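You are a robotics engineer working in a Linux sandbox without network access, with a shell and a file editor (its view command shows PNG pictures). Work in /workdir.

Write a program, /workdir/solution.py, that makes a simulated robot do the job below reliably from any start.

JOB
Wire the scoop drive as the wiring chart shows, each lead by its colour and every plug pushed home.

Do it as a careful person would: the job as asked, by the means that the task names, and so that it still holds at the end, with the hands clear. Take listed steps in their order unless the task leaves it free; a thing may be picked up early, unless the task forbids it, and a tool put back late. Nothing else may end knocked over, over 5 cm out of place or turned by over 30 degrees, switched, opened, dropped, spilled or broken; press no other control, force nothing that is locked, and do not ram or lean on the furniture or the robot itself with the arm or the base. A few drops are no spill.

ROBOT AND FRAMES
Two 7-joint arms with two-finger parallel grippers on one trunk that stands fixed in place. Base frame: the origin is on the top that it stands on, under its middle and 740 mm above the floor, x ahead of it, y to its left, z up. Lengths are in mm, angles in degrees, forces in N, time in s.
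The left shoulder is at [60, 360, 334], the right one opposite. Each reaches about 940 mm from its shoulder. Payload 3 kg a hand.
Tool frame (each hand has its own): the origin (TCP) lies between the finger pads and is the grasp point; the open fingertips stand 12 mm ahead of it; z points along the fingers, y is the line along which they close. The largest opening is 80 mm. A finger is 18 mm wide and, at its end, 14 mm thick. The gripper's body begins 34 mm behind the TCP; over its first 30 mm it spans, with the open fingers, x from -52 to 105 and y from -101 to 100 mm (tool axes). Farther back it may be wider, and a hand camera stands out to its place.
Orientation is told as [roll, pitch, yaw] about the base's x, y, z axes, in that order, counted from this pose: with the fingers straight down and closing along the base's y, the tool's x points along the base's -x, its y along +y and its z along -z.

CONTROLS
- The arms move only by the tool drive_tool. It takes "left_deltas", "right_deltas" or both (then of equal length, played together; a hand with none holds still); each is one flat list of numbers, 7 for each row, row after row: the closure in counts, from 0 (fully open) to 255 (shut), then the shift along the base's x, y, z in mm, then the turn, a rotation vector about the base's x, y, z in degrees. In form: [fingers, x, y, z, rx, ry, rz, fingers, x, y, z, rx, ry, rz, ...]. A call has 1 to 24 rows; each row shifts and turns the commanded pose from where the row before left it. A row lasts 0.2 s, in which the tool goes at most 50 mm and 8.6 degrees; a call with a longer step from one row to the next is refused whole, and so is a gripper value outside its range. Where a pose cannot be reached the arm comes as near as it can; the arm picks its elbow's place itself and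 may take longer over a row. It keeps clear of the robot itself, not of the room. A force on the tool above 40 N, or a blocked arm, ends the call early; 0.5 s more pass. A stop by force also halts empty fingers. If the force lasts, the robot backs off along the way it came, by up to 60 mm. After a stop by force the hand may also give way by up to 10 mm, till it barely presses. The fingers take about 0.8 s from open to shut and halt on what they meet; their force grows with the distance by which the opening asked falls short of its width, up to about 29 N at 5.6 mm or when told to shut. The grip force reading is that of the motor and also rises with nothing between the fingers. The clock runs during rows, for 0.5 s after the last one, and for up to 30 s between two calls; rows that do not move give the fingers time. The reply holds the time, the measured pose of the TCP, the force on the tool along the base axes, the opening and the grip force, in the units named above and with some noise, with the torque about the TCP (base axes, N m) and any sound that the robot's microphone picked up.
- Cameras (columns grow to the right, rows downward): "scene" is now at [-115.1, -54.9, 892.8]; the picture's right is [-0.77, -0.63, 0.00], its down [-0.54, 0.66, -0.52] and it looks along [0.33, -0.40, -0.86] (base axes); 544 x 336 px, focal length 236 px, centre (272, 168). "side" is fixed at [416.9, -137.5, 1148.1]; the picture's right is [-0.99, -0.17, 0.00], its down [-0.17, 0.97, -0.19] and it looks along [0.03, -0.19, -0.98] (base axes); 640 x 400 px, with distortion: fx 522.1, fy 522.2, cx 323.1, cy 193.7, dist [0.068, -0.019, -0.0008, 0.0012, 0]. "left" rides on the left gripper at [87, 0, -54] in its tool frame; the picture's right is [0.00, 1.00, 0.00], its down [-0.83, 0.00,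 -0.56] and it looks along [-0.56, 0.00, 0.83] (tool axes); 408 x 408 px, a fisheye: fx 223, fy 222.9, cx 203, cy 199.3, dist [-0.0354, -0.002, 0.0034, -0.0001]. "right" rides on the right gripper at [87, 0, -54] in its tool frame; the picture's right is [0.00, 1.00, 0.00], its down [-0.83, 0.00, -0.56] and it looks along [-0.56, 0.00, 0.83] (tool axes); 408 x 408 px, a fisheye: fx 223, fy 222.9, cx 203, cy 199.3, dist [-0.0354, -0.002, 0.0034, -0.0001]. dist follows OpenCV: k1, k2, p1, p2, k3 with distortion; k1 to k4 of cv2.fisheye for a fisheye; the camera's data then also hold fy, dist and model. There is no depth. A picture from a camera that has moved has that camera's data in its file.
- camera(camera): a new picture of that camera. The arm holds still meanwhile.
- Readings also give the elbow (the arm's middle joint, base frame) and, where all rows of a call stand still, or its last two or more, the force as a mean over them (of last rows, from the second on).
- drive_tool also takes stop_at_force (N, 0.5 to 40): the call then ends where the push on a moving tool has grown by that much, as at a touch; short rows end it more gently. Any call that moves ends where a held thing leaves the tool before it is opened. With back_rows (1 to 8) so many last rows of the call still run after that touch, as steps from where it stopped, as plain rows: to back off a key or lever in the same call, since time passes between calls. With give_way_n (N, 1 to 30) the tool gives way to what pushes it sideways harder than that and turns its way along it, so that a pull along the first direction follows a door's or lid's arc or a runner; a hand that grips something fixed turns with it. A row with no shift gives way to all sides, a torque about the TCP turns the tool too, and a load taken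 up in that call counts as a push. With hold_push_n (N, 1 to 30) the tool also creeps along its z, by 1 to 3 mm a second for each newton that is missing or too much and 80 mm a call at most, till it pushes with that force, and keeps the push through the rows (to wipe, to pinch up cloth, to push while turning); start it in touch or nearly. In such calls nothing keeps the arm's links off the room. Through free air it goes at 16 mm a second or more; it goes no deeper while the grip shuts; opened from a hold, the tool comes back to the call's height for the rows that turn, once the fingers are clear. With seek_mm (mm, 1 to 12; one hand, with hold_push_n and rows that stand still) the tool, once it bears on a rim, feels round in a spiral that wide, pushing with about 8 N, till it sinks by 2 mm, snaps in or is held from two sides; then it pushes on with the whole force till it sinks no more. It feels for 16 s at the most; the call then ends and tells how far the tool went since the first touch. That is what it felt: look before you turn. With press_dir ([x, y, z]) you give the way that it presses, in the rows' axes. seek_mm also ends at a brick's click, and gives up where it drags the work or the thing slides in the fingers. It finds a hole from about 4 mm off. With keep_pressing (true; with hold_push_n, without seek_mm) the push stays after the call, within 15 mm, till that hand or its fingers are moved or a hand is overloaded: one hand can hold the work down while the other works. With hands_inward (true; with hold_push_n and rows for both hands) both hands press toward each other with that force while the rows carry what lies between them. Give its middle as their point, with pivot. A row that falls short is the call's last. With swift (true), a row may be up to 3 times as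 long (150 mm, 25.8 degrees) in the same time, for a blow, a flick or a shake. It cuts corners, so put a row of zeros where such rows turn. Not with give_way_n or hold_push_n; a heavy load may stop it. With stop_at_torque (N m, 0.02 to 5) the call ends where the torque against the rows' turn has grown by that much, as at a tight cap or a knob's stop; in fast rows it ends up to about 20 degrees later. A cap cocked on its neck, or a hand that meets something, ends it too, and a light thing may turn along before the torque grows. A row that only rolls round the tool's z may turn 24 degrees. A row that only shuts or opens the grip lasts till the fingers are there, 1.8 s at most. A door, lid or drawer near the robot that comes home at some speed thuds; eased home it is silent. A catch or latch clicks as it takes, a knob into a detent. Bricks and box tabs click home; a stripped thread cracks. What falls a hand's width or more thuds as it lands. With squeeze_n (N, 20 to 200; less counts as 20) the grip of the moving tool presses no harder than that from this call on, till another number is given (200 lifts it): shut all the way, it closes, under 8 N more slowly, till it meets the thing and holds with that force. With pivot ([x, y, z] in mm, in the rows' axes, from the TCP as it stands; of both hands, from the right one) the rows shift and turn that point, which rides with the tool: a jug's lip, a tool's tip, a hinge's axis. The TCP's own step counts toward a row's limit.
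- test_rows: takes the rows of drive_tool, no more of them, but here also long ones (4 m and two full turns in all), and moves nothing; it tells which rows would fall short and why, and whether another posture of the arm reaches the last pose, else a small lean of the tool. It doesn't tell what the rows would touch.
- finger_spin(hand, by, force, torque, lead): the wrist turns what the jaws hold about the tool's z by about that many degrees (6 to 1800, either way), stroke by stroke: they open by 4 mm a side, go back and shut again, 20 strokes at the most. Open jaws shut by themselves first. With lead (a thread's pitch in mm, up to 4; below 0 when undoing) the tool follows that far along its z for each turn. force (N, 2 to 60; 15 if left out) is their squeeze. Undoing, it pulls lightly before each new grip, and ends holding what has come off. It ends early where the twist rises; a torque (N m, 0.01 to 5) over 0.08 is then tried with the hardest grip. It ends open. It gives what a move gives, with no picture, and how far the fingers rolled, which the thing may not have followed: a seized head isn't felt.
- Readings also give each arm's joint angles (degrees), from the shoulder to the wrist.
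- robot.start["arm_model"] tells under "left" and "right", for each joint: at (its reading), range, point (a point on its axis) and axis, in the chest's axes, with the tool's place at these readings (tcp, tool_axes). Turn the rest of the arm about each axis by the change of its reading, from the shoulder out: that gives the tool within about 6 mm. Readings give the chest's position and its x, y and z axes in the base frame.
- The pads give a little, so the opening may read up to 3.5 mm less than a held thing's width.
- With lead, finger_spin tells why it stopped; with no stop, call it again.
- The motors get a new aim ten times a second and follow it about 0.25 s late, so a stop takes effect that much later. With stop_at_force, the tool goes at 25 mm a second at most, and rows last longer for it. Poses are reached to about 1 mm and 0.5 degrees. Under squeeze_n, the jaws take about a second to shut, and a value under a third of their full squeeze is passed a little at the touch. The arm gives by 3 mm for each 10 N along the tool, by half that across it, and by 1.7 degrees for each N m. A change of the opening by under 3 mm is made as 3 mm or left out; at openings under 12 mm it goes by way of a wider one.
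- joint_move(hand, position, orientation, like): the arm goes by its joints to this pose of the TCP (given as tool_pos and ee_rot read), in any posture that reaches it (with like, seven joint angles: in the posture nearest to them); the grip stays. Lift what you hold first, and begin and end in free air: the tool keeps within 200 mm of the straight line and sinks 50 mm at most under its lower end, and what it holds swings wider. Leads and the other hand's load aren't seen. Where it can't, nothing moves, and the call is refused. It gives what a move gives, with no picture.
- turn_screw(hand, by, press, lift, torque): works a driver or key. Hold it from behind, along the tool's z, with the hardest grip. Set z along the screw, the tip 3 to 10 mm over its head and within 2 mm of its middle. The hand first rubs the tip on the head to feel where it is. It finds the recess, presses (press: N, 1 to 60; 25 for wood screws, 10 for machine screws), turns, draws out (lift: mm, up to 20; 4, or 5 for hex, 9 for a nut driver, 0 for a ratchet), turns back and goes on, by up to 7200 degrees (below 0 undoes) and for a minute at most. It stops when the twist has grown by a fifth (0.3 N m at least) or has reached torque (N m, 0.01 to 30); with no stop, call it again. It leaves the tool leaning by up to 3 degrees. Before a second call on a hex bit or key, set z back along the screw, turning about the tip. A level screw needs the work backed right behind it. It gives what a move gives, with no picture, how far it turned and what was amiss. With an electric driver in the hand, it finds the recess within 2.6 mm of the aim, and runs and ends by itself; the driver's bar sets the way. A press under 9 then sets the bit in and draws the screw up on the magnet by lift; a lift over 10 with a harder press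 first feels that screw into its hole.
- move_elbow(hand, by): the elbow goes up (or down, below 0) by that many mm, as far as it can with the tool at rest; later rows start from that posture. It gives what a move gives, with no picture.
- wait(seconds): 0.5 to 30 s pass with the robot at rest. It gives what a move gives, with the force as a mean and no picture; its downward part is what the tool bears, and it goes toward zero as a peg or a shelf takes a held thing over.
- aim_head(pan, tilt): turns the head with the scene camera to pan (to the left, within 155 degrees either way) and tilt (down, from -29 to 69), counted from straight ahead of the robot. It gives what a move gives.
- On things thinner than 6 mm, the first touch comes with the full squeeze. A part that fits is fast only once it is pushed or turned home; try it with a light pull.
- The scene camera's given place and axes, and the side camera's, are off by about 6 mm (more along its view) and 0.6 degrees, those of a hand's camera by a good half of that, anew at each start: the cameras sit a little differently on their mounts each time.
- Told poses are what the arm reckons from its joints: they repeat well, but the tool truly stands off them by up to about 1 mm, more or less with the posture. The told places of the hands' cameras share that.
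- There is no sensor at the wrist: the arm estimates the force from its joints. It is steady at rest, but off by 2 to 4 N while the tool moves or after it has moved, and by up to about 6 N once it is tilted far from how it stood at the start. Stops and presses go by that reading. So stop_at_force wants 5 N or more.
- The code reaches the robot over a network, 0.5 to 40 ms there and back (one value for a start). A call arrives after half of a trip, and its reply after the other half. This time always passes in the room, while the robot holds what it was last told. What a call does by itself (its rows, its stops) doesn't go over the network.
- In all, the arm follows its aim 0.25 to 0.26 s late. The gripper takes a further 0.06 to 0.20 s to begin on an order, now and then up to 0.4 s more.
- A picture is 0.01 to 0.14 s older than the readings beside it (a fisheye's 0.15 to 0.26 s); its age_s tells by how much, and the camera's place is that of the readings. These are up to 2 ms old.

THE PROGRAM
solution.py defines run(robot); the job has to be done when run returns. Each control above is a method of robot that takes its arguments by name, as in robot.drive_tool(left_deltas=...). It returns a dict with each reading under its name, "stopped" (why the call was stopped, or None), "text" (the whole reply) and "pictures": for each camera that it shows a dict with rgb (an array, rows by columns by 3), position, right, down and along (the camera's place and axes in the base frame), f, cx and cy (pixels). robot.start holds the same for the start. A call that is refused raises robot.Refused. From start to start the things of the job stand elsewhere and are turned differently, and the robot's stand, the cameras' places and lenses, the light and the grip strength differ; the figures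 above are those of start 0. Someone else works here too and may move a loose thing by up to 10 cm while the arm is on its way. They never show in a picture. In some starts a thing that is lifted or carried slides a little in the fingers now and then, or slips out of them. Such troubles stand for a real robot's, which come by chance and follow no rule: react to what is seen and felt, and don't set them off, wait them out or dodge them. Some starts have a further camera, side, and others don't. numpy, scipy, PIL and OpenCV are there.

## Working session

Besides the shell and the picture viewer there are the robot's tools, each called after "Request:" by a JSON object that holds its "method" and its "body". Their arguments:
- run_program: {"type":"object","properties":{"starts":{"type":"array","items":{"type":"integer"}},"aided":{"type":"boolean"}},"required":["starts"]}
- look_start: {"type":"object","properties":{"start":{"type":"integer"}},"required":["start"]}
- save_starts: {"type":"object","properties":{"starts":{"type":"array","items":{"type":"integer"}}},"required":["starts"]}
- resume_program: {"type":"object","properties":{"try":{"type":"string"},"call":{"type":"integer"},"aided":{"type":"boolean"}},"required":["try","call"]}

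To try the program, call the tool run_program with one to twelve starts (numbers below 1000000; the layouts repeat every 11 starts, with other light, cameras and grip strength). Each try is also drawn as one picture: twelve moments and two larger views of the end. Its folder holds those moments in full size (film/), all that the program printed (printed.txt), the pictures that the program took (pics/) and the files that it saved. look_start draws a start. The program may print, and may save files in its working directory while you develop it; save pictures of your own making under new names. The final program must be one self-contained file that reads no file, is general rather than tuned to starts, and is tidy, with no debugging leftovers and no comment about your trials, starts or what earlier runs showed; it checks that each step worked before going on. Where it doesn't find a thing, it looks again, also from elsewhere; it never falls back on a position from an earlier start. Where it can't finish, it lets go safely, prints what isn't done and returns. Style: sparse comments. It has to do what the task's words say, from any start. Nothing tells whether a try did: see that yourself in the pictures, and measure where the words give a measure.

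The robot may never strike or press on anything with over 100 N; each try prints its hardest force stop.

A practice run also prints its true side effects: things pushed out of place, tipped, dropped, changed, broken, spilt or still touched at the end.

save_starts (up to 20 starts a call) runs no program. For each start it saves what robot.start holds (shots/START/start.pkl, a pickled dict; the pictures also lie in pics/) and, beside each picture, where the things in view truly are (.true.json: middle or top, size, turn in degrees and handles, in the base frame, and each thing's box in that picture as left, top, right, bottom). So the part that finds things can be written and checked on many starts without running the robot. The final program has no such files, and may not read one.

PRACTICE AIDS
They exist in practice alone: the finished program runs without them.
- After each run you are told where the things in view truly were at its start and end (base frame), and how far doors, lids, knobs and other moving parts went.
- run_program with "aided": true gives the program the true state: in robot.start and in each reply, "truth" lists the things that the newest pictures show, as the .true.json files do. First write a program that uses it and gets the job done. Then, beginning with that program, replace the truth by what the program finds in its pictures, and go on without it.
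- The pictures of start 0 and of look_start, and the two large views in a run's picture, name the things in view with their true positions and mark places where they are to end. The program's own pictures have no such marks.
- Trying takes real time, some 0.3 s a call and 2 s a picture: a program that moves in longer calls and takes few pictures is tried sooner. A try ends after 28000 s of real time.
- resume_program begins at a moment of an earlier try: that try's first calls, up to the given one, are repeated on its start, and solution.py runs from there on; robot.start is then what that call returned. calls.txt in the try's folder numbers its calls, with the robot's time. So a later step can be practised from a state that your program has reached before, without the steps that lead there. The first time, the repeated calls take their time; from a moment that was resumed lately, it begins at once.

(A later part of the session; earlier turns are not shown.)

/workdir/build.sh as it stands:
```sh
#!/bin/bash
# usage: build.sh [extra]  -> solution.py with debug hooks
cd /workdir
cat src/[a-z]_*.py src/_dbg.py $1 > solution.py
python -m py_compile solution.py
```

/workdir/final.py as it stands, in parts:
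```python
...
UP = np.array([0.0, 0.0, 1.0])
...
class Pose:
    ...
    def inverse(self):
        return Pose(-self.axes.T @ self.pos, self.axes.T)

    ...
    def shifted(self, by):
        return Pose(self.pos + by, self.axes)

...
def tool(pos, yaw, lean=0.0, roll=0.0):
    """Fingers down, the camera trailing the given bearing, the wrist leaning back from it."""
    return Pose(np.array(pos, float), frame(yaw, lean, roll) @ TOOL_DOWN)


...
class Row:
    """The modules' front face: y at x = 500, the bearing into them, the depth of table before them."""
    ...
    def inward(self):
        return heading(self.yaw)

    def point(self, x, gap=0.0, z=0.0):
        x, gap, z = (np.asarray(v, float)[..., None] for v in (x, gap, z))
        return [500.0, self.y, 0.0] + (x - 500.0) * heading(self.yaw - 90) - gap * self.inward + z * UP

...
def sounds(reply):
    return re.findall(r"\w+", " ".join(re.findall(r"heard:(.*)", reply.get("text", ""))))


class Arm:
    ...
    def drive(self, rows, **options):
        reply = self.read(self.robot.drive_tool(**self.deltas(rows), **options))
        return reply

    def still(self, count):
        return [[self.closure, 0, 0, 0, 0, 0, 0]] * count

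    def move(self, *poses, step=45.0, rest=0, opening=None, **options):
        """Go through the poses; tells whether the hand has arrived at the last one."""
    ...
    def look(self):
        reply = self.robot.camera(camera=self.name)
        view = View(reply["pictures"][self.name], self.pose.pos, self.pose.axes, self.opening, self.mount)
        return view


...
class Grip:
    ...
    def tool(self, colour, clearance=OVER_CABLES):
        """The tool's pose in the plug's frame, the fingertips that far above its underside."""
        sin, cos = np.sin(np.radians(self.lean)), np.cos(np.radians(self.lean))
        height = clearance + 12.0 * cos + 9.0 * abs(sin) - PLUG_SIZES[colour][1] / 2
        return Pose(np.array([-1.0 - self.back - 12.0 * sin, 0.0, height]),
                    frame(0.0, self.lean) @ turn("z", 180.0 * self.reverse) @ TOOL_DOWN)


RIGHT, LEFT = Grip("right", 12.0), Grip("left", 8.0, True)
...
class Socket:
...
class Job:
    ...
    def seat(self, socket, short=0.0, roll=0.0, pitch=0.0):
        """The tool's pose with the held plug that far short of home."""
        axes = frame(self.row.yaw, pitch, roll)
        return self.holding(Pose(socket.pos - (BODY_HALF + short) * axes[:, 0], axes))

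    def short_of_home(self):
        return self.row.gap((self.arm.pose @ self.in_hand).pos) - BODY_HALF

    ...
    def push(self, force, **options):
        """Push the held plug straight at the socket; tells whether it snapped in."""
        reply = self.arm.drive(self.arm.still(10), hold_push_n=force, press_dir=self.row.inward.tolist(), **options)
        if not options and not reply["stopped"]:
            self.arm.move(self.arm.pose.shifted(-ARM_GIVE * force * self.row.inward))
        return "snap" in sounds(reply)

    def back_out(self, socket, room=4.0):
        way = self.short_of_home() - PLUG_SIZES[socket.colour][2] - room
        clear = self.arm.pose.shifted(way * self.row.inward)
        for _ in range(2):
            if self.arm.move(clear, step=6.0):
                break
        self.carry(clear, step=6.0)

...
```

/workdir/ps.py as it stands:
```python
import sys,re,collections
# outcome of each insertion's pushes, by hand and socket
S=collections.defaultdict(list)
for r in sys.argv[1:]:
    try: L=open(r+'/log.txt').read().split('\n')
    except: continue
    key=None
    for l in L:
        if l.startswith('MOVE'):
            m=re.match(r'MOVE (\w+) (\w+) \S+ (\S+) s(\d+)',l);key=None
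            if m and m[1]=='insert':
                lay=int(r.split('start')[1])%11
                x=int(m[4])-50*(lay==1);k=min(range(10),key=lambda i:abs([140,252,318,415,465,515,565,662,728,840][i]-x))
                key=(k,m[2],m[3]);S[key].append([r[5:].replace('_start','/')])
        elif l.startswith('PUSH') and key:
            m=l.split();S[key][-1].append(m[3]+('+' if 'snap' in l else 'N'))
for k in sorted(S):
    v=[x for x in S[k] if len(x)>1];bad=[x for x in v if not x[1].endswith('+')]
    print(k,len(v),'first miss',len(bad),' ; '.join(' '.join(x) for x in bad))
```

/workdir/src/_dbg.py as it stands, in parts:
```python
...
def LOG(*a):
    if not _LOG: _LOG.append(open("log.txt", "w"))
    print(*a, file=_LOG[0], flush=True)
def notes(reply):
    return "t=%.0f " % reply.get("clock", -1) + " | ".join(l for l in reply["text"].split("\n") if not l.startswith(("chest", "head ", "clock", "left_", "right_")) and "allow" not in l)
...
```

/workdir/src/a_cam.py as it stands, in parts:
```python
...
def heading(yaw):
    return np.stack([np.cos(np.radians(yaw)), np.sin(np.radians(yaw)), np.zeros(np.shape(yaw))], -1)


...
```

```bash
cd /workdir; cat src/c_plug.py; ls src
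```

```text
# ---------------------------------------------------------------- plugs

# Width and height of a plug's body and the length of its nose.
PLUG_SIZES = {"red": (13, 13, 10), "orange": (13, 13, 10), "green": (17, 11, 9),
              "blue": (16, 14, 13), "black": (19, 12, 12)}
BODY_HALF = 13.0
# Weights of red, green and blue in the contrast of a plug with what is round it.
CONTRASTS = {"red": (0.5, -0.6, -0.5), "orange": (0.7, -0.2, -0.9), "green": (-0.9, 0.7, -0.3),
             "blue": (-0.8, -0.2, 0.6), "black": (-0.5, -0.5, -0.4)}
ON_TABLE = np.array([[1, 0, 0, 0, 0, 0], [0, 1, 0, 0, 0, 0], [0, 0, 0, 0, 0, 2.5]])
IN_SOCKET = np.array([[1, 0, 0, 0, 0, 0], [0, 0.3, 0, 0, 0, 0]])


@dataclass
class Plug:
    colour: str
    pose: Pose
    score: float = 0.0

    @property
    def pos(self):
        return self.pose.pos

    @property
    def yaw(self):
        return bearing(self.pose.axes[:, 0])


def lying(colour, pos, yaw):
    return Pose(np.array([pos[0], pos[1], PLUG_SIZES[colour][1] / 2]), frame(yaw))


def outline(view, colour, pose):
    """Points of the plug that lie on its outline in the view, and the outward normals there."""
    half = np.array([BODY_HALF, *np.array(PLUG_SIZES[colour][:2]) / 2])
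    corners = np.vstack([box((-1, 1), (-1, 1), (-1, 1)) * (half - 0.9 * (1 - axis)) for axis in np.eye(3)])
    uv = view.project(pose.place(corners))
    order = cv2.convexHull(uv.astype(np.float32), returnPoints=False)[:, 0]
    points, normals = [], []
    for a, b in zip(order, np.roll(order, -1)):
        edge = uv[b] - uv[a]
        length = np.linalg.norm(edge)
        count = int(length * np.linalg.norm(pose.pos - view.place) / view.focal[0] / 1.5)
        for share in (np.arange(count) + 0.5) / max(count, 1):
            points.append(corners[a] + share * (corners[b] - corners[a]))
            normals.append([edge[1] / length, -edge[0] / length])
    across = np.cross([1.0, 0.0, 0.0], pose.inverse().place(view.place))
    across /= np.linalg.norm(across)
    for back, radius in zip(np.linspace(15.0, 27.0, 9), np.linspace(3.8, 2.4, 9)):
        for side in (across, -across):
            point = side * radius - [back, 0.0, 0.0]
            on, out = view.project(pose.place([point, point + side]))
            if cv2.pointPolygonTest(uv[order].astype(np.float32), tuple(on), True) < -1.0:
                points.append(point)
                normals.append((out - on) / np.linalg.norm(out - on))
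    return np.array(points), np.array(normals)


def fit_plug(views, colour, pose, freedoms=ON_TABLE, steps=(1.5, 0.6, 0.25)):
    """Move the plug, within the given twists, till its outline shows the most contrast."""
    pictures = []
    for view in views:
        rgb, free = blur(view.rgb, 0.6), view.free(1)
        others = tints(rgb / np.median(rgb[free > 0], 0))
        own = 1 - sum(others[name] for name in HUES if name != colour).clip(0, 1)
        pictures.append((view, rgb + 6.0, free, own))
    for step in steps:
        twists = step * np.array(list(product(range(-4, 5), repeat=len(freedoms))), float) @ freedoms
        turns = Rotation.from_rotvec(twists[:, 3:], degrees=True).as_matrix()
        total, count = 0.0, 0.0
        for view, rgb, free, own in pictures:
            points, normals = outline(view, colour, pose)
            uv = view.project(pose.place(points @ turns.transpose(0, 2, 1) + twists[:, None, :3]))
            reach = normals * max(1.0, step * view.focal[0] / np.linalg.norm(pose.pos - view.place))
            inside, outside = sample(rgb, uv - reach), sample(rgb, uv + reach)
            contrast = (2 * (inside - outside) / (inside + outside)) @ np.array(CONTRASTS[colour])
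            seen = sample(free, uv[None, len(uv) // 2], cv2.BORDER_CONSTANT)
            total = total + (np.tanh(contrast / 0.45) * sample(own, uv - 2 * reach) * seen).sum(1)
            count += seen.sum()
        best = np.argmax(total)
        pose = pose @ Pose(twists[best, :3], turns[best])
    return Plug(colour, pose, total[best] / max(count, 25.0))


def ground_ratio(rgb, weight, reach):
    """Each pixel over the colour of the plain ground near it; reach is in pixels."""
    small_rgb, small_weight = (cv2.resize(a, None, fx=0.25, fy=0.25, interpolation=cv2.INTER_AREA)
                               for a in (rgb + 1, weight))
    ground = np.median(small_rgb[small_weight >= 0.5 * small_weight.max()], 0)
    for least in (0.45, 0.7, 0.85):
        ratio = small_rgb / ground
        plain = small_weight * ramp(ratio.mean(2), least - 0.1, least) * (np.ptp(ratio, axis=2) < 0.2) + 1e-5
        ground = blur(plain[..., None] * small_rgb, reach / 4) / blur(plain, reach / 4)[..., None]
    return rgb / cv2.resize(ground, rgb.shape[1::-1])


def fit_cable(view, colour, pose):
    """The pose moved sideways and turned till it lies on the cable; from above it, height does not matter."""
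    tint = tints(ground_ratio(view.rgb, view.free(), 30))[colour] * view.free()
    stencil = box(np.arange(-14.0, 15.0, 4.0), (0, -1.5, 1.5, -6, 6), [0])
    poses = [pose @ Pose(np.array([0.0, aside, 0.0]), frame(bend))
             for aside in np.arange(-16.0, 17.0) for bend in np.arange(-24.0, 25.0, 6.0)]
    shades = sample(tint, view.project([p.place(stencil) for p in poses]))
    scores = shades @ np.tile([0.4, 0.3, 0.3, -0.5, -0.5], 8) / 8
    return Plug(colour, poses[np.argmax(scores)], scores.max())


class Plan:
    """Map of the leads' colours on the table in front of the modules."""
    PITCH, WEST, HEIGHT = 1.5, -70.0, 5.0

    def __init__(self, views, row):
        self.views, self.row = views, row
        xs, gaps = np.arange(self.WEST, 1050.0, self.PITCH), np.arange(0.0, row.depth, self.PITCH)
        self.points = row.point(xs[None], gaps[:, None], self.HEIGHT)
        layers, weights = [], []
        for view in views:
            uv = view.project(self.points)
            ranges = np.linalg.norm(self.points - view.place, axis=2)
            free = sample(view.free(), uv, cv2.BORDER_CONSTANT) * (gaps > 3)[:, None]
            free *= ranges < min(4.0 * view.place[2], 560.0)
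            found = tints(ground_ratio(sample(view.rgb, uv), free, 22))
            layers.append(np.array([found[name] for name in COLOURS]))
            weights.append(free * (560.0 / ranges) ** 8)
        total = np.sum(weights, 0)
        mixed = sum(layer * weight for layer, weight in zip(layers, weights)) / (total + 1e-3)
        self.tint = dict(zip(COLOURS, mixed.astype(np.float32)))
        bodies = {name: ramp(blur(tint, 3.0 / self.PITCH), 0.7, 0.9) * (gaps > 14.0)[:, None]
                  for name, tint in self.tint.items()}
        self.obstacles = {name: sum(bodies.values()) - bodies[name] for name in COLOURS}
        cables = sum(self.tint.values())
        self.litter = {name: blur(cables - self.tint[name] + 2.0 * self.obstacles[name], 11.0 / self.PITCH)
                       for name in COLOURS}

    def read(self, layer, points):
        """Values of a layer at points of the table."""
        along = (points - self.row.point(self.WEST)) @ heading(self.row.yaw - 90)
        uv = np.stack([along, self.row.gap(points)], -1) / self.PITCH
        return ndimage.map_coordinates(layer, uv.reshape(-1, 2).T[::-1], order=1).reshape(along.shape)

    def add_nose(self, plug):
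        """Noses are too thin or pale to show on the map, yet a fingertip can wedge between two pins."""
        width, _, nose = PLUG_SIZES[plug.colour]
        ahead, aside, _ = np.moveaxis(plug.pose.inverse().place(self.points), 2, 0)
        patch = (ahead > BODY_HALF) & (ahead < BODY_HALF + nose + 5.0) & (abs(aside) < width / 2 - 1.0)
        for colour in set(COLOURS) - {plug.colour}:
            self.obstacles[colour][patch] = 1.0

    def best_outline(self, colour, centre):
        """The pose near the centre at which a body, bare on three sides, trails a cable."""
        half = PLUG_SIZES[colour][0] / 2
        parts = ((box(np.linspace(-10, 10, 5), np.linspace(2 - half, half - 2, 4), [0]), 1.0),
                 (box(np.linspace(-12, 12, 5), (-half - 5, half + 5), [0]), -0.7),
                 (box((20, 25), (-4, 0, 4), [0]), -0.5),
                 (box((-18, -22, -26, -30), [0], [0]), 0.4),
                 (box((-22, -27), (-9, 9), [0]), -0.3))
        yaws = np.arange(0.0, 360.0, 10.0)
        spots = centre + box(*[np.arange(-8.0, 8.1, 2.0)] * 2, [0])
        axes = np.array([frame(yaw).T for yaw in yaws])
        score = sum(weight * self.read(self.tint[colour], spots[:, None, None] + points @ axes).mean(2)
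                    for points, weight in parts)
        i, j = np.unravel_index(np.argmax(score), score.shape)
        return Plug(colour, lying(colour, spots[i], yaws[j]), score[i, j])

    def cable(self, plug, back):
        """How plainly the plug's cable shows that far behind it, and the bearing from there to the plug."""
        bends = np.arange(-36.0, 37.0, 2.0)
        tint = self.read(self.tint[plug.colour], plug.pos - back * heading(plug.yaw + bends))
        return tint.max(), plug.yaw + bends[np.argmax(tint - 0.002 * np.abs(bends))]

    def tail(self, plug):
        return np.mean([self.cable(plug, back)[0] for back in (24.0, 32.0, 40.0, 48.0)])

    def lies_over(self, colour, plug):
        """Whether the lead of that colour lies across the plug or the first stretch of its cable."""
        line = lying(plug.colour, plug.pos, self.cable(plug, 45.0)[1])
        points = line.place(box(np.arange(-56.0, 11.0, 2.0), (-12, -3, 0, 3, 12), [0])).reshape(-1, 5, 3)
        over, own = self.read(self.tint[colour], points), self.read(self.tint[plug.colour], points)
        return over.max(0).min() > 0.5 and (over[:, 2] - own[:, 1:4].max(1)).max() > 0.2

    def crosses(self, colour, plug):
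        """Whether the lead of that colour shows on both sides of the plug's body."""
        beside = PLUG_SIZES[plug.colour][0] / 2 + np.array([5.0, 9.0])
        sides = [plug.pose.place(box(np.arange(-24.0, 27.0, 2.0), side * beside, [0])) for side in (-1, 1)]
        return self.read(self.tint[colour], np.array(sides)).max(1).min() > 0.5

    def strands(self, colour):
        """Points at which the lead's bare cable shows plainly, and its bearing there."""
        tint, yaws = self.tint[colour], np.arange(0.0, 180.0, 10.0)
        points = self.points[blur(tint, 1.0) > 0.5][::3]
        stencil = box(np.arange(-15.0, 16.0, 5.0), (0, -7, 7), [0]) @ np.array([frame(yaw).T for yaw in yaws])
        score = self.read(tint, points[:, None, None] + stencil) @ np.tile([1.0, -1.0, -1.0], 7) / 7
        plain = score.max(1) > 0.6
        return points[plain], yaws[score.argmax(1)[plain]]

    def plugs(self, colour, most=2):
        """The loose plugs of one colour, the surest first."""
        tint = self.tint[colour]
        blob = blur(tint, 4.0 / self.PITCH) - blur(tint, 14.0 / self.PITCH)
        peaks = np.argwhere((blob == ndimage.maximum_filter(blob, 13)) & (blob > 0.3))
        peaks = sorted(map(tuple, peaks), key=lambda peak: -blob[peak])[:8]
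        found = []
        for rough in sorted((self.best_outline(colour, self.points[p]) for p in peaks), key=lambda p: -p.score):
            views = [v for v in self.views if v.shows(rough.pos)]
            if rough.score < 0.8 or not views or any(np.linalg.norm(rough.pos - p.pos) < 14 for p in found):
                continue
            view = min(views, key=lambda v: np.linalg.norm(v.place - rough.pos))
            plug = max((fit_plug([view], colour, lying(colour, rough.pos, rough.yaw + flip), steps=(1.3, 0.4))
                        for flip in (0, 180)), key=lambda p: p.score + 0.6 * self.tail(p))
            if plug.score > 0.5:
                found.append(Plug(colour, plug.pose, plug.score + rough.score))
        return sorted(found, key=lambda p: -p.score)[:most]
_dbg.py
a_cam.py
b_row.py
c_plug.py
d_arm.py
e_plan.py
f_job.py
```

```bash
cd /workdir; for r in 043_start156 034_start112 029_start101 025_start2; do echo $r; grep " 15[0-9]\.\| 16[0-9]\.\| 17[0-2]\." runs/$r/calls.txt | tr '\n' ';'; echo;  grep -B16 -m1 "^ANGLES" runs/$r/log.txt | grep -v "^test" | cut -c1-170; grep -A2 "^STUDY" runs/$r/log.txt | cut -c1-300 | head -2; done; cat src/_dbg.py
```

```text
043_start156
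78 151.3 s drive_tool;79 152.7 s drive_tool;80 153.8 s drive_tool;81 153.8 s test_rows;82 153.8 s test_rows;83 153.9 s test_rows;84 153.9 s test_rows;85 153.9 s test_rows;86 158.7 s drive_tool;87 159.8 s drive_tool;88 160.5 s drive_tool;89 169.3 s drive_tool;90 170.1 s drive_tool;91 170.8 s drive_tool;92 171.5 s drive_tool;
CLOSE [0.1 1.2 0. ] -2 0.74 lit 3.3 
left 2 {} [ 314.4 -342.    40.6] [-0.1, 8.0, -5.1] 21.5 [0.7, -0.3, 0.4] [68. 60.  2. 67.  7. 56. 59.] None t=146 
left 1 {'stop_at_force': 12} [ 314.7 -342.4   16.2] [0.0, 8.1, -5.6] 21.5 [0.3, -1.2, 1.3] [68. 64.  2. 65.  7. 56. 59.] None t=148 
left 5 {} [ 314.7 -342.4   16.2] [0.0, 8.1, -5.6] 12.2 [0.3, -1.1, 1.2] [68. 64.  2. 65.  7. 56. 59.] None t=149 
left 7 {'hold_push_n': 21.0, 'press_dir': [-0.0, -0.0, -1.0]} [ 315.5 -344.3   15.6] [-0.2, 8.3, -6.0] 12.2 [-2.3, 5.5, 21.4] [67. 64.  2. 63.  7. 56. 58.] None t=151 
level 2.0
free
left 4 {} [ 315.  -341.6   34. ] [0.2, 8.1, -5.9] 12.2 [-0.2, -1.7, -1.3] [67. 62.  2. 66.  6. 57. 59.] None t=153 
left 3 {} [ 313.6 -331.5   75.2] [0.1, 8.0, -6.4] 12.2 [-0.4, -1.5, 0.1] [67. 55.  2. 72.  6. 57. 58.] None t=154 
left 21 {} [ 140.2 -228.3   61.6] [-20.4, 7.5, -93.2] 12.2 [1.6, 0.7, 2.1] [ 54.  40.  26. 107.   2.  49. -17.] None t=159 
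left 3 {} [ 141.3 -228.7   41.3] [-20.0, 7.3, -92.7] 12.2 [0.5, 0.1, 2.2] [ 55.  43.  25. 106.   1.  47. -16.] None t=160 
ANGLES [20, 0]
STUDY Row(y=np.float64(-199.32662220068732), yaw=np.float64(89.81302443543669), depth=0.0) {'red': [0, 1], 'orange': [2, 3], 'green': [5, 8], 'blue': [6, 9], 'black': [4, 7]} [[137.9 250.9 317.2 414.8 465.2 515.3 565.4 662.7 728.6 840.5]
 [ 32.9  32.9  32.9  32.9  32.9  32.9  32.9  32.9  32.9  32.9]] [-5.4 -0.8  6.7 -0.   0.   0.3]
034_start112
74 150.8 s drive_tool;75 152.8 s drive_tool;76 152.9 s test_rows;77 152.9 s test_rows;78 153.0 s test_rows;79 153.0 s test_rows;80 153.0 s test_rows;81 157.8 s drive_tool;82 158.9 s drive_tool;83 159.6 s drive_tool;84 168.9 s drive_tool;85 169.9 s drive_tool;86 170.6 s drive_tool;87 171.3 s drive_tool;
look 19
left 1 {} [ 331.3 -318.6  110.5] [0.0, 9.9, -90.3] 23.4 [0.7, -0.4, 0.5] [ 45.  62.  41.  64. -40.  76.  -5.] None t=143 
left 13 {} [ 314.6 -342.2  110.5] [0.0, 7.9, -3.3] 31.5 [-1.5, 0.2, 0.4] [ 47.  59.  33.  68. -24.  64.  75.] None t=146 
look 20
CLOSE [ 1.1 -0.7  0. ] -2 0.79 lit 1.8 
left 2 {} [ 316.3 -343.9   39.8] [0.0, 8.0, -5.2] 21.3 [-0.8, -1.5, 1.0] [ 49.  66.  31.  64. -25.  60.  73.] None t=148 
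left 1 {'stop_at_force': 12} [ 315.9 -342.6   17.5] [0.1, 8.0, -5.6] 21.3 [-0.7, -0.3, 1.2] [ 50.  68.  30.  63. -25.  58.  72.] None t=149 
left 5 {} [ 315.8 -342.6   17.4] [0.1, 8.0, -5.6] 12.2 [-0.7, -0.2, 1.5] [ 50.  68.  30.  63. -25.  58.  72.] None t=151 
left 4 {} [ 314.3 -320.    74.1] [-0.2, 8.0, -8.5] 12.2 [0.1, -0.3, 0.7] [ 44.  59.  34.  75. -26.  58.  71.] None t=153 
left 21 {} [ 144.1 -230.9   65.7] [-20.1, 7.7, -92.8] 12.2 [-1.2, 1.3, 1.8] [ 29.  57.  54. 104. -33.  56.   5.] None t=158 
left 3 {} [ 146.2 -230.4   43.6] [-20.2, 7.1, -92.8] 12.2 [0.8, -1.6, 0.3] [ 29.  59.  53. 104. -35.  54.   5.] None t=159 
ANGLES [20, 0]
STUDY Row(y=np.float64(-199.30926540615096), yaw=np.float64(90.09543528988344), depth=0.0) {'red': [0, 1], 'orange': [2, 3], 'green': [5, 8], 'blue': [6, 9], 'black': [4, 7]} [[141.6 252.4 318.1 415.2 465.3 515.4 565.3 662.4 728.5 840.8]
 [ 33.9  33.9  33.9  33.9  33.9  33.9  33.9  33.9  33.9  33.9]] [-0.6 -0.9  0.8 -0.1 -0.1  0. ]
029_start101
83 159.4 s drive_tool;84 160.3 s drive_tool;85 161.0 s drive_tool;86 161.7 s drive_tool;87 171.8 s drive_tool;88 172.8 s drive_tool;
look 19
left 1 {} [ 329.8 -319.7  109.2] [-0.3, 9.8, -90.0] 22.9 [-0.5, -0.3, 1.5] [ 48.  60.  35.  65. -35.  74.  -6.] None t=133 
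left 13 {} [ 314.9 -345.4  110.5] [0.2, 8.3, -3.7] 31.1 [-1.6, 1.9, 1.4] [ 51.  58.  28.  67. -18.  64.  72.] None t=136 
look 20
CLOSE [-0.3  1.5  0. ] -2 0.77 lit 2.9 
left 2 {} [ 313.5 -343.7   39.8] [-0.2, 7.8, -5.8] 21.1 [-1.3, -0.5, 1.0] [ 51.  65.  28.  66. -21.  58.  71.] None t=137 
left 1 {'stop_at_force': 12} [ 314.4 -343.9   18.2] [0.1, 8.2, -5.7] 21.1 [-0.8, 0.1, 1.2] [ 52.  68.  27.  63. -21.  58.  70.] None t=139 
left 5 {} [ 314.1 -343.8   18. ] [0.1, 8.2, -5.7] 12.2 [-0.6, 0.0, 1.2] [ 52.  68.  27.  63. -21.  58.  70.] None t=141 
left 4 {} [ 313.9 -319.9   74.7] [0.0, 8.0, -9.0] 12.2 [-0.6, -0.1, 1.3] [ 48.  57.  28.  76. -20.  58.  68.] None t=142 
left 21 {} [ 141.5 -230.2   63. ] [-20.3, 7.2, -93.0] 12.2 [-0.8, 0.5, 2.4] [ 31.  54.  51. 105. -29.  54.   2.] None t=147 
left 3 {} [ 141.  -230.4   46.3] [-19.9, 7.6, -92.4] 12.2 [-0.9, -0.9, 0.7] [ 33.  56.  50. 104. -30.  52.   3.] None t=148 
ANGLES [20, 0]
STUDY Row(y=np.float64(-199.2062401653645), yaw=np.float64(90.04167801917984), depth=0.0) {'red': [0, 1], 'orange': [2, 3], 'green': [5, 8], 'blue': [6, 9], 'black': [4, 7]} [[137.5 250.3 316.5 413.9 464.1 514.2 564.2 661.5 727.5 840. ]
 [ 32.8  32.8  32.8  32.8  32.8  32.8  32.8  32.8  32.8  32.8]] [-1.2 -2.2 -1.8  0.   0.   0.1]
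025_start2
82 151.5 s drive_tool;83 152.8 s drive_tool;84 152.8 s test_rows;85 152.9 s test_rows;86 152.9 s test_rows;87 152.9 s test_rows;88 152.9 s test_rows;89 152.9 s test_rows;90 158.0 s drive_tool;91 159.1 s drive_tool;92 159.8 s drive_tool;93 169.8 s drive_tool;94 171.3 s drive_tool;
left 1 {} [ 329.3 -320.6  109.6] [0.1, 10.1, -89.8] 22.8 [0.1, 0.1, 1.3] [ 48.  61.  37.  64. -37.  75.  -6.] None t=143 
left 14 {} [ 314.1 -347.8  109.5] [0.0, 8.1, 3.2] 30.8 [1.9, -1.5, -0.9] [ 50.  58.  29.  68. -19.  62.  80.] None t=146 
look 22
CLOSE [1.8 1.9 0. ] -2 0.80 lit 1.3 true [2.8 1.3 1.5] yaw 0 tilt 83 [-1.0, 18.0]
left 2 {} [ 315.2 -345.    39.4] [0.0, 8.1, 1.3] 20.7 [1.9, -1.2, 0.4] [ 50.  65.  29.  66. -22.  58.  78.] None t=148 
left 1 {'stop_at_force': 12} [ 315.6 -345.9   17.5] [0.0, 8.1, 0.8] 20.7 [1.2, 0.8, 0.7] [ 51.  68.  28.  64. -22.  57.  77.] None t=149 
left 5 {} [ 315.7 -345.8   18.4] [0.0, 8.2, 0.8] 12.0 [0.2, 1.1, 2.1] [ 51.  68.  28.  64. -22.  57.  77.] None t=152 
left 4 {} [ 303.4 -355.7   73.7] [0.2, 7.6, 2.5] 12.0 [0.6, 0.5, -0.6] [ 52.  63.  29.  65. -21.  61.  80.] None t=153 
left 22 {} [ 144.2 -230.5   65. ] [-20.4, 7.5, -93.1] 12.2 [1.8, 0.8, -0.1] [ 30.  56.  53. 104. -31.  55.   3.] None t=158 
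left 3 {} [ 146.2 -230.3   45. ] [-20.1, 7.3, -92.1] 12.2 [1.6, 0.1, 0.5] [ 31.  57.  51. 104. -32.  53.   4.] None t=159 
ANGLES [20, 0]
STUDY Row(y=np.float64(-199.7794198877558), yaw=np.float64(90.19430229131963), depth=0.0) {'red': [0, 1], 'orange': [2, 3], 'green': [5, 8], 'blue': [6, 9], 'black': [4, 7]} [[142.2 253.3 319.  416.  466.1 515.9 566.  663.2 729.  841.7]
 [ 34.2  34.2  34.2  34.2  34.2  34.2  34.2  34.2  34.2  34.2]] [ 0.2  1.7  2.6  0.1 -0.3  0.1]
import pickle, sys, re
np.set_printoptions(precision=1, suppress=True, linewidth=250)
_LOG = []
_DATA = []
def LOG(*a):
    if not _LOG: _LOG.append(open("log.txt", "w"))
    print(*a, file=_LOG[0], flush=True)
def notes(reply):
    return "t=%.0f " % reply.get("clock", -1) + " | ".join(l for l in reply["text"].split("\n") if not l.startswith(("chest", "head ", "clock", "left_", "right_")) and "allow" not in l)
def SAVE(arm, view, reply):
    view.truth = reply.get("truth", [])
    view.n = len(_DATA)
    _DATA.append(1)
    with open("data.pkl", "ab") as f:
        pickle.dump(dict(hand=arm.name, pic=reply["pictures"][arm.name], pos=arm.pose.pos, axes=arm.pose.axes, opening=arm.opening, mount=arm.mount.copy(), truth=view.truth), f)
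    LOG("look", view.n)
def TRUTH(view, plug):
    T = [t for t in view.truth if t["name"] == plug.colour + " plug"]
    if not T: return ""
    t = min(T, key=lambda t: np.linalg.norm(np.array(t["centre"]) - plug.pos))
    yaw = t["yaw"] + 90
    p = np.array(t["centre"]) + heading(yaw) * (12 - PLUG_SIZES[plug.colour][2]) / 2
    return "true %s yaw %.0f tilt %s %s" % (plug.pose.inverse().place(p), wrap(yaw - plug.yaw), t["tilt"], t["foot_top_z"])
```

```bash
cd /workdir; cat > x12.py <<'E'
ROW=(-199.32662220068732,89.81302443543669);XS=137.9;Z=32.9;LEVEL=2.0
def truth(arm, tag):
    v = arm.look()
    LOG("T", tag, [(t["centre"], t["yaw"], t["tilt"], t["foot_top_z"]) for t in v.truth if t["name"] == "red plug"])
def run(robot):
    job = Job(robot)
    job.arm = arm = job.left
    arm.closure = 255.0
    job.row = row = Row(*ROW, 298.0)
    s = Socket("red", row.point(XS, 0.0, Z), row.point(XS, 120.0, Z))
    job.in_hand = LEFT.tool("red").shifted(-LEVEL * UP).inverse()
    job.held_width = 12.2
    truth(arm, "start")
    for roll, pitch, dx, dz in [(20, 3.5, 0, 0), (20, 3.5, -2, 0), (20, 3.5, 0, -2), (20, 0, 0, 0), (24, 3.5, 0, 0), (20, 3.5, 2, 2), (20, 5, 0, 0), (20, 0, 0, 0), (20, 3.5, 0, 0)]:
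        off = np.array([dx, 0, dz])
        LOG("TRY", roll, pitch, dx, dz)
        arm.move(job.seat(s, 13.0, roll, 0).shifted(off), step=12.0)
        if pitch:
            arm.move(job.seat(s, 11.0, roll, pitch).shifted(off), step=12.0)
        job.push(26.0, seek_mm=4)
        truth(arm, "pushed")
        job.back_out(s)
        truth(arm, "out")
E
./build.sh x12.py
```

```text
(no output)
```

Request:
{"method": "resume_program", "body": {"try": "043_start156", "call": 88, "aided": true}}

```text
start 156: the program ran to its end; ended at 245 s after 62 calls; force stops 0; side effects: wd red lead a is still touched; picture: runs/044_start156/film.png
truly, at the start (base frame, mm): red lead middle [285.0, -449.0, 4.0]; red plug middle [129.0, -461.0, 7.0], turned 92.0 degrees; red plug middle [443.0, -456.0, 7.0], turned -94.0 degrees; orange lead middle [300.0, -263.0, 3.0]; orange plug middle [144.0, -273.0, 7.0], turned 94.0 degrees; orange plug middle [456.0, -250.0, 7.0], turned -85.0 degrees; black lead middle [672.0, -296.0, 7.0]; black plug middle [493.0, -269.0, 6.0], turned 72.0 degrees; black plug middle [849.0, -274.0, 7.0], turned -76.0 degrees; green lead middle [578.0, -329.0, 5.0]; green plug middle [395.0, -336.0, 6.0], turned 86.0 degrees; green plug middle [762.0, -310.0, 6.0], turned -87.0 degrees; blue lead middle [532.0, -448.0, 3.0]; blue plug middle [305.0, -464.0, 7.0], turned 93.0 degrees; blue plug middle [760.0, -438.0, 7.0], turned -86.0 degrees; wiring chart middle [490.0, -16.0, 140.0], turned 0.0 degrees
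truly, at the end (base frame, mm): red lead middle [219.0, -346.0, 15.0]; red plug middle [141.0, -225.0, 36.0], turned 1.0 degrees; red plug middle [355.0, -403.0, 7.0], turned -93.0 degrees; orange lead middle [300.0, -263.0, 3.0]; orange plug middle [144.0, -273.0, 7.0], turned 94.0 degrees; orange plug middle [456.0, -250.0, 7.0], turned -85.0 degrees; black lead middle [672.0, -296.0, 7.0]; black plug middle [493.0, -269.0, 6.0], turned 72.0 degrees; black plug middle [849.0, -274.0, 7.0], turned -76.0 degrees; green lead middle [578.0, -329.0, 5.0]; green plug middle [394.0, -336.0, 6.0], turned 86.0 degrees; green plug middle [762.0, -310.0, 6.0], turned -87.0 degrees; blue lead middle [531.0, -450.0, 3.0]; blue plug middle [304.0, -464.0, 7.0], turned 92.0 degrees; blue plug middle [760.0, -438.0, 7.0], turned -87.0 degrees; stapler arm middle [9.0, 110.0, 41.0], turned to -0.0 degrees (shut 0.0, open 9.0)
truly, parts that move: stapler arm turns from 0 (shut) to 9 (open) degrees: -0 at the start, -0 to -0 on the way, -0 at the end
```

```bash
cd /workdir; grep -v "^look" runs/044_start156/log.txt | sed "s/'press_dir': \[[^]]*\]//" | cut -c1-190
```

```text
T start [([139.0, -224.0, 35.0], 0.0, 83, [24.0, 46.0]), ([352.0, -393.0, 7.0], -85.0, 90, [0.0, 13.0])]
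TRY 20 3.5 0 0
left 1 {} [ 140.5 -226.5   41.5] [-20.1, 7.8, -93.0] 12.2 [0.7, -0.5, 1.7] [ 55.  43.  25. 106.   1.  47. -16.] None t=162 
left 1 {} [ 141.4 -226.3   41. ] [-20.3, 10.3, -93.8] 12.2 [1.7, -3.8, 2.1] [ 56.  44.  24. 104.  -0.  51. -16.] None t=162 
left 10 {'hold_push_n': 26.0, , 'seek_mm': 4} [ 143.1 -221.3   43.2] [-20.4, 8.5, -92.5] 12.2 [0.3, -0.7, 0.2] [ 54.  42.  25. 107.   1.  48. -16.] stopped in row 10 (left hand): it sank and
PUSH 26.0 4 7.3 t=170 the left tool went since the first touch: [1.4, 4.4, 1.5] | stopped in row 10 (left hand): it sank and b
T pushed [([141.0, -218.0, 36.0], 1.0, 85, [26.0, 46.0]), ([352.0, -394.0, 7.0], -87.0, 90, [0.0, 13.0])]
left 2 {} [ 143.2 -227.2   42.9] [-20.4, 8.4, -92.4] 12.2 [-0.1, 2.1, 0.7] [ 55.  43.  25. 106.   1.  48. -16.] None t=170 
left 1 {} [ 143.5 -228.9   42.8] [-20.4, 8.4, -92.4] 12.2 [-0.3, 1.7, 0.8] [ 55.  43.  25. 105.   1.  49. -16.] None t=171 
T out [([141.0, -226.0, 36.0], 1.0, 85, [25.0, 46.0]), ([353.0, -395.0, 7.0], -86.0, 90, [0.0, 13.0])]
TRY 20 3.5 -2 0
left 1 {} [ 138.4 -226.4   42.4] [-20.2, 7.7, -92.9] 12.2 [0.9, 0.2, 0.8] [ 55.  42.  25. 106.   1.  47. -16.] None t=172 
left 1 {} [ 138.9 -226.7   40.8] [-20.4, 10.2, -94.2] 12.2 [-0.5, -5.0, 1.5] [ 56.  44.  24. 104.  -0.  51. -16.] None t=173 
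left 10 {'hold_push_n': 26.0, , 'seek_mm': 4} [ 142.6 -221.1   43. ] [-19.7, 8.2, -94.1] 12.2 [0.6, -3.0, 0.5] [ 55.  42.  25. 107.  -0.  48. -17.] stopped in row 10 (left hand): it sank and
PUSH 26.0 4 7.1 t=176 the left tool went since the first touch: [3.4, 5.8, 2.4] | stopped in row 10 (left hand): it sank and b
T pushed [([140.0, -218.0, 36.0], -1.0, 84, [26.0, 47.0]), ([353.0, -397.0, 7.0], -91.0, 90, [0.0, 13.0])]
left 2 {} [ 143.  -227.7   43.3] [-19.7, 8.1, -94.0] 12.2 [-0.1, 1.2, 0.2] [ 55.  43.  25. 106.  -0.  48. -17.] None t=177 
left 1 {} [ 142.3 -228.5   42.9] [-19.7, 8.1, -94.0] 12.2 [0.0, 1.3, 0.1] [ 55.  43.  25. 105.  -0.  48. -16.] None t=178 
T out [([140.0, -226.0, 36.0], -1.0, 84, [25.0, 47.0]), ([354.0, -397.0, 7.0], -90.0, 90, [0.0, 13.0])]
TRY 20 3.5 0 -2
left 1 {} [ 140.7 -226.3   39.6] [-19.9, 7.6, -93.1] 12.2 [-0.4, -1.2, 1.3] [ 55.  43.  25. 106.   0.  47. -16.] None t=179 
left 1 {} [ 140.7 -226.8   38.9] [-20.5, 10.3, -93.8] 12.2 [-0.5, -5.5, 2.1] [ 56.  44.  24. 104.  -0.  51. -16.] None t=180 
left 10 {'hold_push_n': 26.0, , 'seek_mm': 4} [ 142.7 -221.3   43. ] [-20.1, 8.3, -93.8] 12.2 [0.7, -1.9, 0.6] [ 54.  42.  25. 107.  -0.  48. -17.] stopped in row 10 (left hand): it sank and
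PUSH 26.0 4 7.3 t=185 the left tool went since the first touch: [2.0, 5.6, 4.2] | stopped in row 10 (left hand): it sank and b
T pushed [([141.0, -218.0, 36.0], -1.0, 85, [26.0, 47.0]), ([354.0, -398.0, 7.0], -92.0, 90, [0.0, 13.0])]
left 2 {} [ 142.5 -227.4   42.6] [-20.1, 8.2, -93.8] 12.2 [0.4, 1.3, 1.2] [ 55.  43.  25. 105.  -0.  49. -16.] None t=186 
left 1 {} [ 142.2 -228.4   43.8] [-20.1, 8.1, -93.8] 12.2 [0.5, 1.1, 0.5] [ 55.  43.  25. 105.  -0.  49. -16.] None t=186 
T out [([140.0, -226.0, 37.0], -1.0, 85, [26.0, 47.0]), ([354.0, -398.0, 7.0], -90.0, 90, [0.0, 13.0])]
TRY 20 0 0 0
left 1 {} [ 141.8 -227.1   41.8] [-20.3, 7.7, -92.8] 12.2 [0.4, -0.5, 1.2] [ 54.  43.  25. 106.   0.  47. -16.] None t=187 
left 10 {'hold_push_n': 26.0, , 'seek_mm': 4} [ 143.4 -222.3   44.3] [-20.2, 5.3, -92.0] 12.2 [-0.2, -2.8, 0.9] [ 53.  41.  26. 110.   1.  43. -17.] stopped in row 10 (left hand): it sank an
PUSH 26.0 4 8.9 t=196 the left tool went since the first touch: [0.4, 2.1, 0.9] | stopped in row 10 (left hand): it sank and b
T pushed [([141.0, -220.0, 37.0], 0.0, 82, [26.0, 49.0]), ([354.0, -399.0, 7.0], -91.0, 90, [0.0, 13.0])]
left 1 {} [ 143.3 -227.2   44.3] [-20.2, 5.2, -92.0] 12.2 [-0.4, 0.3, 1.2] [ 53.  42.  26. 108.   1.  44. -17.] None t=197 
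left 1 {} [ 143.2 -227.2   44.4] [-20.2, 5.2, -92.0] 12.2 [-0.5, 0.2, 1.3] [ 53.  42.  26. 108.   1.  44. -17.] None t=198 
T out [([141.0, -225.0, 37.0], 0.0, 82, [26.0, 49.0]), ([354.0, -399.0, 7.0], -90.0, 90, [0.0, 13.0])]
TRY 24 3.5 0 0
left 1 {} [ 142.1 -227.1   42.1] [-24.5, 7.3, -93.4] 12.2 [0.1, 0.4, 1.7] [ 51.  44.  28. 105.   3.  49. -19.] None t=199 
left 1 {} [ 140.  -226.7   39.9] [-23.9, 10.3, -95.1] 12.2 [0.1, -6.6, 1.7] [ 53.  45.  26. 102.   1.  53. -18.] None t=199 
left 10 {'hold_push_n': 26.0, , 'seek_mm': 4} [ 142.6 -217.7   42.3] [-23.2, 8.7, -94.9] 12.2 [0.0, -2.9, 0.9] [ 52.  43.  27. 106.   1.  50. -19.] stopped in row 10 (left hand): it sank and
PUSH 26.0 4 3.6 t=203 the left tool went since the first touch: [2.5, 9.2, 2.3] | heard: snap | stopped in row 10 (left hand):
T pushed [([140.0, -215.0, 35.0], -1.0, 86, [25.0, 46.0]), ([354.0, -400.0, 7.0], -95.0, 90, [0.0, 13.0])]
left 2 {} [ 142.4 -228.    42. ] [-23.2, 8.7, -95.0] 12.2 [0.3, 1.4, 1.1] [ 53.  45.  27. 104.   1.  51. -19.] None t=204 heard: pop
left 1 {} [ 142.7 -227.8   42.2] [-23.2, 8.6, -94.9] 12.2 [0.3, 1.6, 1.1] [ 53.  44.  27. 104.   1.  51. -19.] None t=205 
T out [([140.0, -225.0, 35.0], -1.0, 86, [25.0, 46.0]), ([354.0, -400.0, 7.0], -93.0, 90, [0.0, 13.0])]
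TRY 20 3.5 2 2
left 1 {} [ 143.2 -227.1   44.8] [-20.0, 7.7, -93.0] 12.2 [0.7, -0.2, -1.0] [ 54.  43.  26. 106.  -0.  48. -16.] None t=206 
left 1 {} [ 142.4 -225.9   41.8] [-20.3, 10.6, -94.1] 12.2 [1.0, -2.9, 2.0] [ 55.  44.  25. 103.  -1.  52. -15.] None t=206 
left 10 {'hold_push_n': 26.0, , 'seek_mm': 4} [ 142.8 -218.7   43.1] [-20.0, 7.0, -93.2] 12.2 [-0.4, -3.9, 0.5] [ 53.  42.  26. 109.  -0.  46. -17.] stopped in row 10 (left hand): it sank an
PUSH 26.0 4 4.9 t=212 the left tool went since the first touch: [0.3, 6.3, 1.2] | stopped in row 10 (left hand): it sank and b
T pushed [([141.0, -216.0, 36.0], -1.0, 84, [25.0, 47.0]), ([354.0, -401.0, 7.0], -94.0, 90, [0.0, 13.0])]
left 2 {} [ 143.1 -227.4   42.7] [-19.9, 6.8, -93.2] 12.2 [-0.7, 0.2, 0.1] [ 54.  43.  26. 107.  -0.  46. -16.] None t=213 
left 1 {} [ 142.4 -228.3   43.8] [-19.9, 6.8, -93.1] 12.2 [-0.6, -0.1, 0.1] [ 54.  43.  26. 107.  -0.  46. -16.] None t=213 
T out [([140.0, -226.0, 37.0], -1.0, 83, [26.0, 48.0]), ([355.0, -402.0, 7.0], -93.0, 90, [0.0, 13.0])]
TRY 20 5 0 0
left 1 {} [ 140.3 -226.4   40.9] [-20.3, 7.9, -93.2] 12.2 [0.6, -1.7, 0.9] [ 54.  43.  26. 106.  -0.  48. -16.] None t=214 
left 1 {} [ 140.8 -226.2   41. ] [-20.3, 10.2, -93.7] 12.2 [0.4, -1.6, 1.1] [ 55.  44.  25. 104.  -1.  51. -15.] None t=215 
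left 10 {'hold_push_n': 26.0, , 'seek_mm': 4} [ 142.7 -221.    43.9] [-19.8, 6.1, -93.0] 12.2 [0.0, -1.8, 0.5] [ 53.  42.  26. 109.  -0.  45. -17.] stopped in row 10 (left hand): it sank and
PUSH 26.0 4 7.4 t=222 the left tool went since the first touch: [0.1, 5.1, 1.2] | stopped in row 10 (left hand): it sank and b
T pushed [([141.0, -218.0, 37.0], -1.0, 83, [25.0, 48.0]), ([355.0, -402.0, 7.0], -93.0, 90, [0.0, 13.0])]
left 2 {} [ 143.  -227.3   44. ] [-19.8, 5.9, -93.0] 12.2 [0.2, 2.1, 0.5] [ 53.  42.  26. 108.  -0.  45. -16.] None t=222 
left 1 {} [ 142.2 -228.    44. ] [-19.8, 5.9, -93.0] 12.2 [0.3, 2.4, 0.1] [ 53.  42.  26. 108.  -0.  45. -16.] None t=223 
T out [([140.0, -225.0, 37.0], -1.0, 83, [26.0, 48.0]), ([355.0, -402.0, 7.0], -93.0, 90, [0.0, 13.0])]
TRY 20 0 0 0
left 1 {} [ 141.9 -226.6   41.1] [-20.0, 7.7, -92.9] 12.2 [1.4, 1.1, 1.6] [ 54.  43.  26. 106.  -1.  47. -16.] None t=224 
left 10 {'hold_push_n': 26.0, , 'seek_mm': 4} [ 143.2 -221.9   44.8] [-18.6, 3.9, -91.2] 12.2 [0.0, -1.0, -0.6] [ 52.  40.  27. 111.  -0.  40. -16.] stopped in row 10 (left hand): it sank an
PUSH 26.0 4 8.7 t=233 the left tool went since the first touch: [0.5, 2.5, 1.4] | stopped in row 10 (left hand): it sank and b
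T pushed [([141.0, -220.0, 38.0], 0.0, 81, [26.0, 50.0]), ([355.0, -402.0, 7.0], -93.0, 90, [0.0, 13.0])]
left 1 {} [ 142.7 -227.1   44.2] [-18.6, 4.0, -91.2] 12.2 [0.0, 1.4, 0.8] [ 53.  41.  26. 110.  -0.  41. -15.] None t=234 
left 1 {} [ 144.  -227.6   45.6] [-18.6, 4.0, -91.2] 12.2 [-0.6, 1.1, 0.5] [ 53.  41.  26. 110.  -0.  41. -15.] None t=234 
T out [([142.0, -225.0, 38.0], 0.0, 81, [26.0, 50.0]), ([355.0, -402.0, 7.0], -92.0, 90, [0.0, 13.0])]
TRY 20 3.5 0 0
left 1 {} [ 141.3 -226.5   41.6] [-20.1, 7.4, -92.8] 12.2 [0.4, 0.0, 1.5] [ 53.  43.  26. 107.  -1.  47. -16.] None t=235 
left 1 {} [ 141.3 -225.8   41.3] [-20.1, 10.1, -93.8] 12.2 [1.9, -2.0, 2.5] [ 54.  44.  26. 104.  -2.  51. -15.] None t=236 
left 10 {'hold_push_n': 26.0, , 'seek_mm': 4} [ 143.1 -221.2   43.4] [-20.1, 7.6, -92.0] 12.2 [1.1, -2.5, -0.1] [ 53.  42.  26. 108.  -0.  46. -15.] stopped in row 10 (left hand): it sank an
PUSH 26.0 4 7.4 t=243 the left tool went since the first touch: [2.1, 4.4, 1.7] | stopped in row 10 (left hand): it sank and b
T pushed [([141.0, -218.0, 36.0], 1.0, 84, [26.0, 47.0]), ([355.0, -403.0, 7.0], -94.0, 90, [0.0, 13.0])]
left 2 {} [ 143.  -227.7   43. ] [-20.2, 7.5, -91.9] 12.2 [0.3, 0.6, 1.0] [ 53.  43.  26. 106.  -1.  47. -15.] None t=244 
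left 1 {} [ 143.1 -227.7   43.2] [-20.1, 7.5, -91.9] 12.2 [0.3, 0.5, 1.0] [ 53.  43.  26. 106.  -1.  47. -15.] None t=245 
T out [([141.0, -225.0, 36.0], 1.0, 84, [25.0, 47.0]), ([355.0, -403.0, 7.0], -93.0, 90, [0.0, 13.0])]
```

```bash
cd /workdir; cat > x12.py <<'E'
ROW=(-199.32662220068732,89.81302443543669);XS=137.9;Z=32.9;LEVEL=2.0
def truth(arm, tag):
    v = arm.look()
    LOG("T", tag, [(t["centre"], t["yaw"], t["tilt"], t["foot_top_z"]) for t in v.truth if t["name"] == "red plug"][:1])
def rock(job, socket, angle, count):
    arm = job.arm
    spin = angle / count * heading(job.row.yaw - 90)
    reply = arm.drive([[arm.closure, 0, 0, 0, *spin]] * count + arm.still(4), hold_push_n=26.0, press_dir=job.row.inward.tolist(),
              pivot=(socket.pos - arm.pose.pos).tolist())
    LOG("ROCK", angle, "%.1f" % job.short_of_home(), notes(reply)[:200])
    return "snap" in sounds(reply)
def run(robot):
    job = Job(robot)
    job.arm = arm = job.left
    arm.closure = 255.0
    job.row = row = Row(*ROW, 298.0)
    s = Socket("red", row.point(XS, 0.0, Z), row.point(XS, 120.0, Z))
    job.in_hand = LEFT.tool("red").shifted(-LEVEL * UP).inverse()
    job.held_width = 12.2
    truth(arm, "start")
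    for roll, angle, count in [(20, 7, 10), (20, 7, 10), (20, 10, 10), (24, 7, 10), (20, -7, 10)]:
        LOG("TRY", roll, angle)
        arm.move(job.seat(s, 13.0, roll, 0), step=12.0)
        if not job.push(26.0, seek_mm=4):
            truth(arm, "pushed")
            rock(job, s, angle, count)
        truth(arm, "rocked")
        job.back_out(s)
        truth(arm, "out")
E
./build.sh x12.py; grep -n "def frame" -A6 src/a_cam.py; python ps.py runs/04[0-3]_* | tail -30
```

```text
40:def frame(yaw, pitch=0.0, roll=0.0):
41-    """Axes ahead, left and up of a thing that points along yaw, nose raised by pitch."""
42-    return turn("z", yaw) @ turn("x", roll) @ turn("y", -pitch)
43-
44-
45-def box(xs, ys, zs):
46-    return np.array([[x, y, z] for x in xs for y in ys for z in zs], float)
(0, 'red', 'leftR') 49 first miss 9 040/123 5.2N -0.3+ ; 040/128 5.5N 0.2+ ; 041/136 6.9N 6.3N 1.6+ ; 041/144 5.6N 1.1+ ; 042/147 5.5N 1.3+ ; 042/151 6.2N 2.4+ ; 043/156 8.5N 8.6N ; 043/158 5.4N 1.2+ ; 043/164 5.7N 0.6+
(1, 'red', 'leftR') 41 first miss 1 041/136 8.7N 7.4N
(1, 'red', 'right') 10 first miss 3 041/144 2.8N 4.7N 6.7N ; 041/144 1.3N 5.0N 6.6N ; 041/144 3.3N 0.1+
(2, 'orange', 'right') 48 first miss 6 040/125 3.5N -0.6+ ; 041/136 3.5N -0.4+ ; 042/150 4.8N -0.5+ ; 043/156 5.3N 1.2+ ; 043/158 2.9N -0.9+ ; 043/161 3.9N -0.6+
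(3, 'orange', 'right') 50 first miss 3 040/130 -5.7N -5.7N ; 041/139 5.0N 2.2+ ; 041/141 -5.5N -5.6N
(4, 'black', 'right') 48 first miss 0 
(5, 'green', 'right') 49 first miss 1 043/161 2.8N -0.6+ -1.0N -0.7+
(6, 'blue', 'right') 49 first miss 3 042/151 -6.1N 1.6+ ; 043/154 7.5N ; 043/158 7.8N
(7, 'black', 'right') 48 first miss 1 042/149 5.8N 5.9N
(8, 'green', 'right') 48 first miss 0 
(9, 'blue', 'right') 50 first miss 8 040/122 8.0N 5.8+ ; 041/133 5.6N 1.0+ ; 041/144 4.8N 4.2+ ; 042/155 7.6N 1.9+ ; 042/166 5.7N 0.9+ ; 042/177 7.3N 3.6+ ; 043/156 9.3N 9.5N ; 043/188 7.6N 2.3+
```

Request:
{"method": "resume_program", "body": {"try": "043_start156", "call": 88, "aided": true}}

```text
start 156: the program crashed; ended at 175 s after 9 calls; force stops 0; side effects: wd red lead a is still touched; picture: runs/045_start156/film.png
truly, at the start (base frame, mm): red lead middle [285.0, -449.0, 4.0]; red plug middle [129.0, -461.0, 7.0], turned 92.0 degrees; red plug middle [443.0, -456.0, 7.0], turned -94.0 degrees; orange lead middle [300.0, -263.0, 3.0]; orange plug middle [144.0, -273.0, 7.0], turned 94.0 degrees; orange plug middle [456.0, -250.0, 7.0], turned -85.0 degrees; black lead middle [672.0, -296.0, 7.0]; black plug middle [493.0, -269.0, 6.0], turned 72.0 degrees; black plug middle [849.0, -274.0, 7.0], turned -76.0 degrees; green lead middle [578.0, -329.0, 5.0]; green plug middle [395.0, -336.0, 6.0], turned 86.0 degrees; green plug middle [762.0, -310.0, 6.0], turned -87.0 degrees; blue lead middle [532.0, -448.0, 3.0]; blue plug middle [305.0, -464.0, 7.0], turned 93.0 degrees; blue plug middle [760.0, -438.0, 7.0], turned -86.0 degrees; wiring chart middle [490.0, -16.0, 140.0], turned 0.0 degrees
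truly, at the end (base frame, mm): red lead middle [217.0, -342.0, 13.0]; red plug middle [352.0, -394.0, 7.0], turned -87.0 degrees; orange lead middle [300.0, -263.0, 3.0]; orange plug middle [144.0, -273.0, 7.0], turned 94.0 degrees; orange plug middle [456.0, -250.0, 7.0], turned -85.0 degrees; black lead middle [672.0, -296.0, 7.0]; black plug middle [493.0, -269.0, 6.0], turned 72.0 degrees; black plug middle [849.0, -274.0, 7.0], turned -76.0 degrees; green lead middle [578.0, -329.0, 5.0]; green plug middle [394.0, -336.0, 6.0], turned 86.0 degrees; green plug middle [762.0, -310.0, 6.0], turned -87.0 degrees; blue lead middle [531.0, -450.0, 3.0]; blue plug middle [304.0, -464.0, 7.0], turned 92.0 degrees; blue plug middle [760.0, -438.0, 7.0], turned -87.0 degrees; stapler arm middle [9.0, 110.0, 41.0], turned to -0.0 degrees (shut 0.0, open 9.0); stapler middle [10.0, 110.0, 16.0], turned 160.0 degrees
truly, parts that move: stapler arm turns from 0 (shut) to 9 (open) degrees: -0 at the start, -0 to -0 on the way, -0 at the end
Traceback (most recent call last):
  File "solution.py", line 1667, in run
    job.back_out(s)
    ~~~~~~~~~~~~^^^
  File "solution.py", line 1401, in back_out
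    self.carry(clear, step=6.0)
    ~~~~~~~~~~^^^^^^^^^^^^^^^^^
  File "solution.py", line 1308, in carry
    raise Setback(self.arm.reply["stopped"] or "the arm fell short")
<run_path>.Setback: the arm fell short
```

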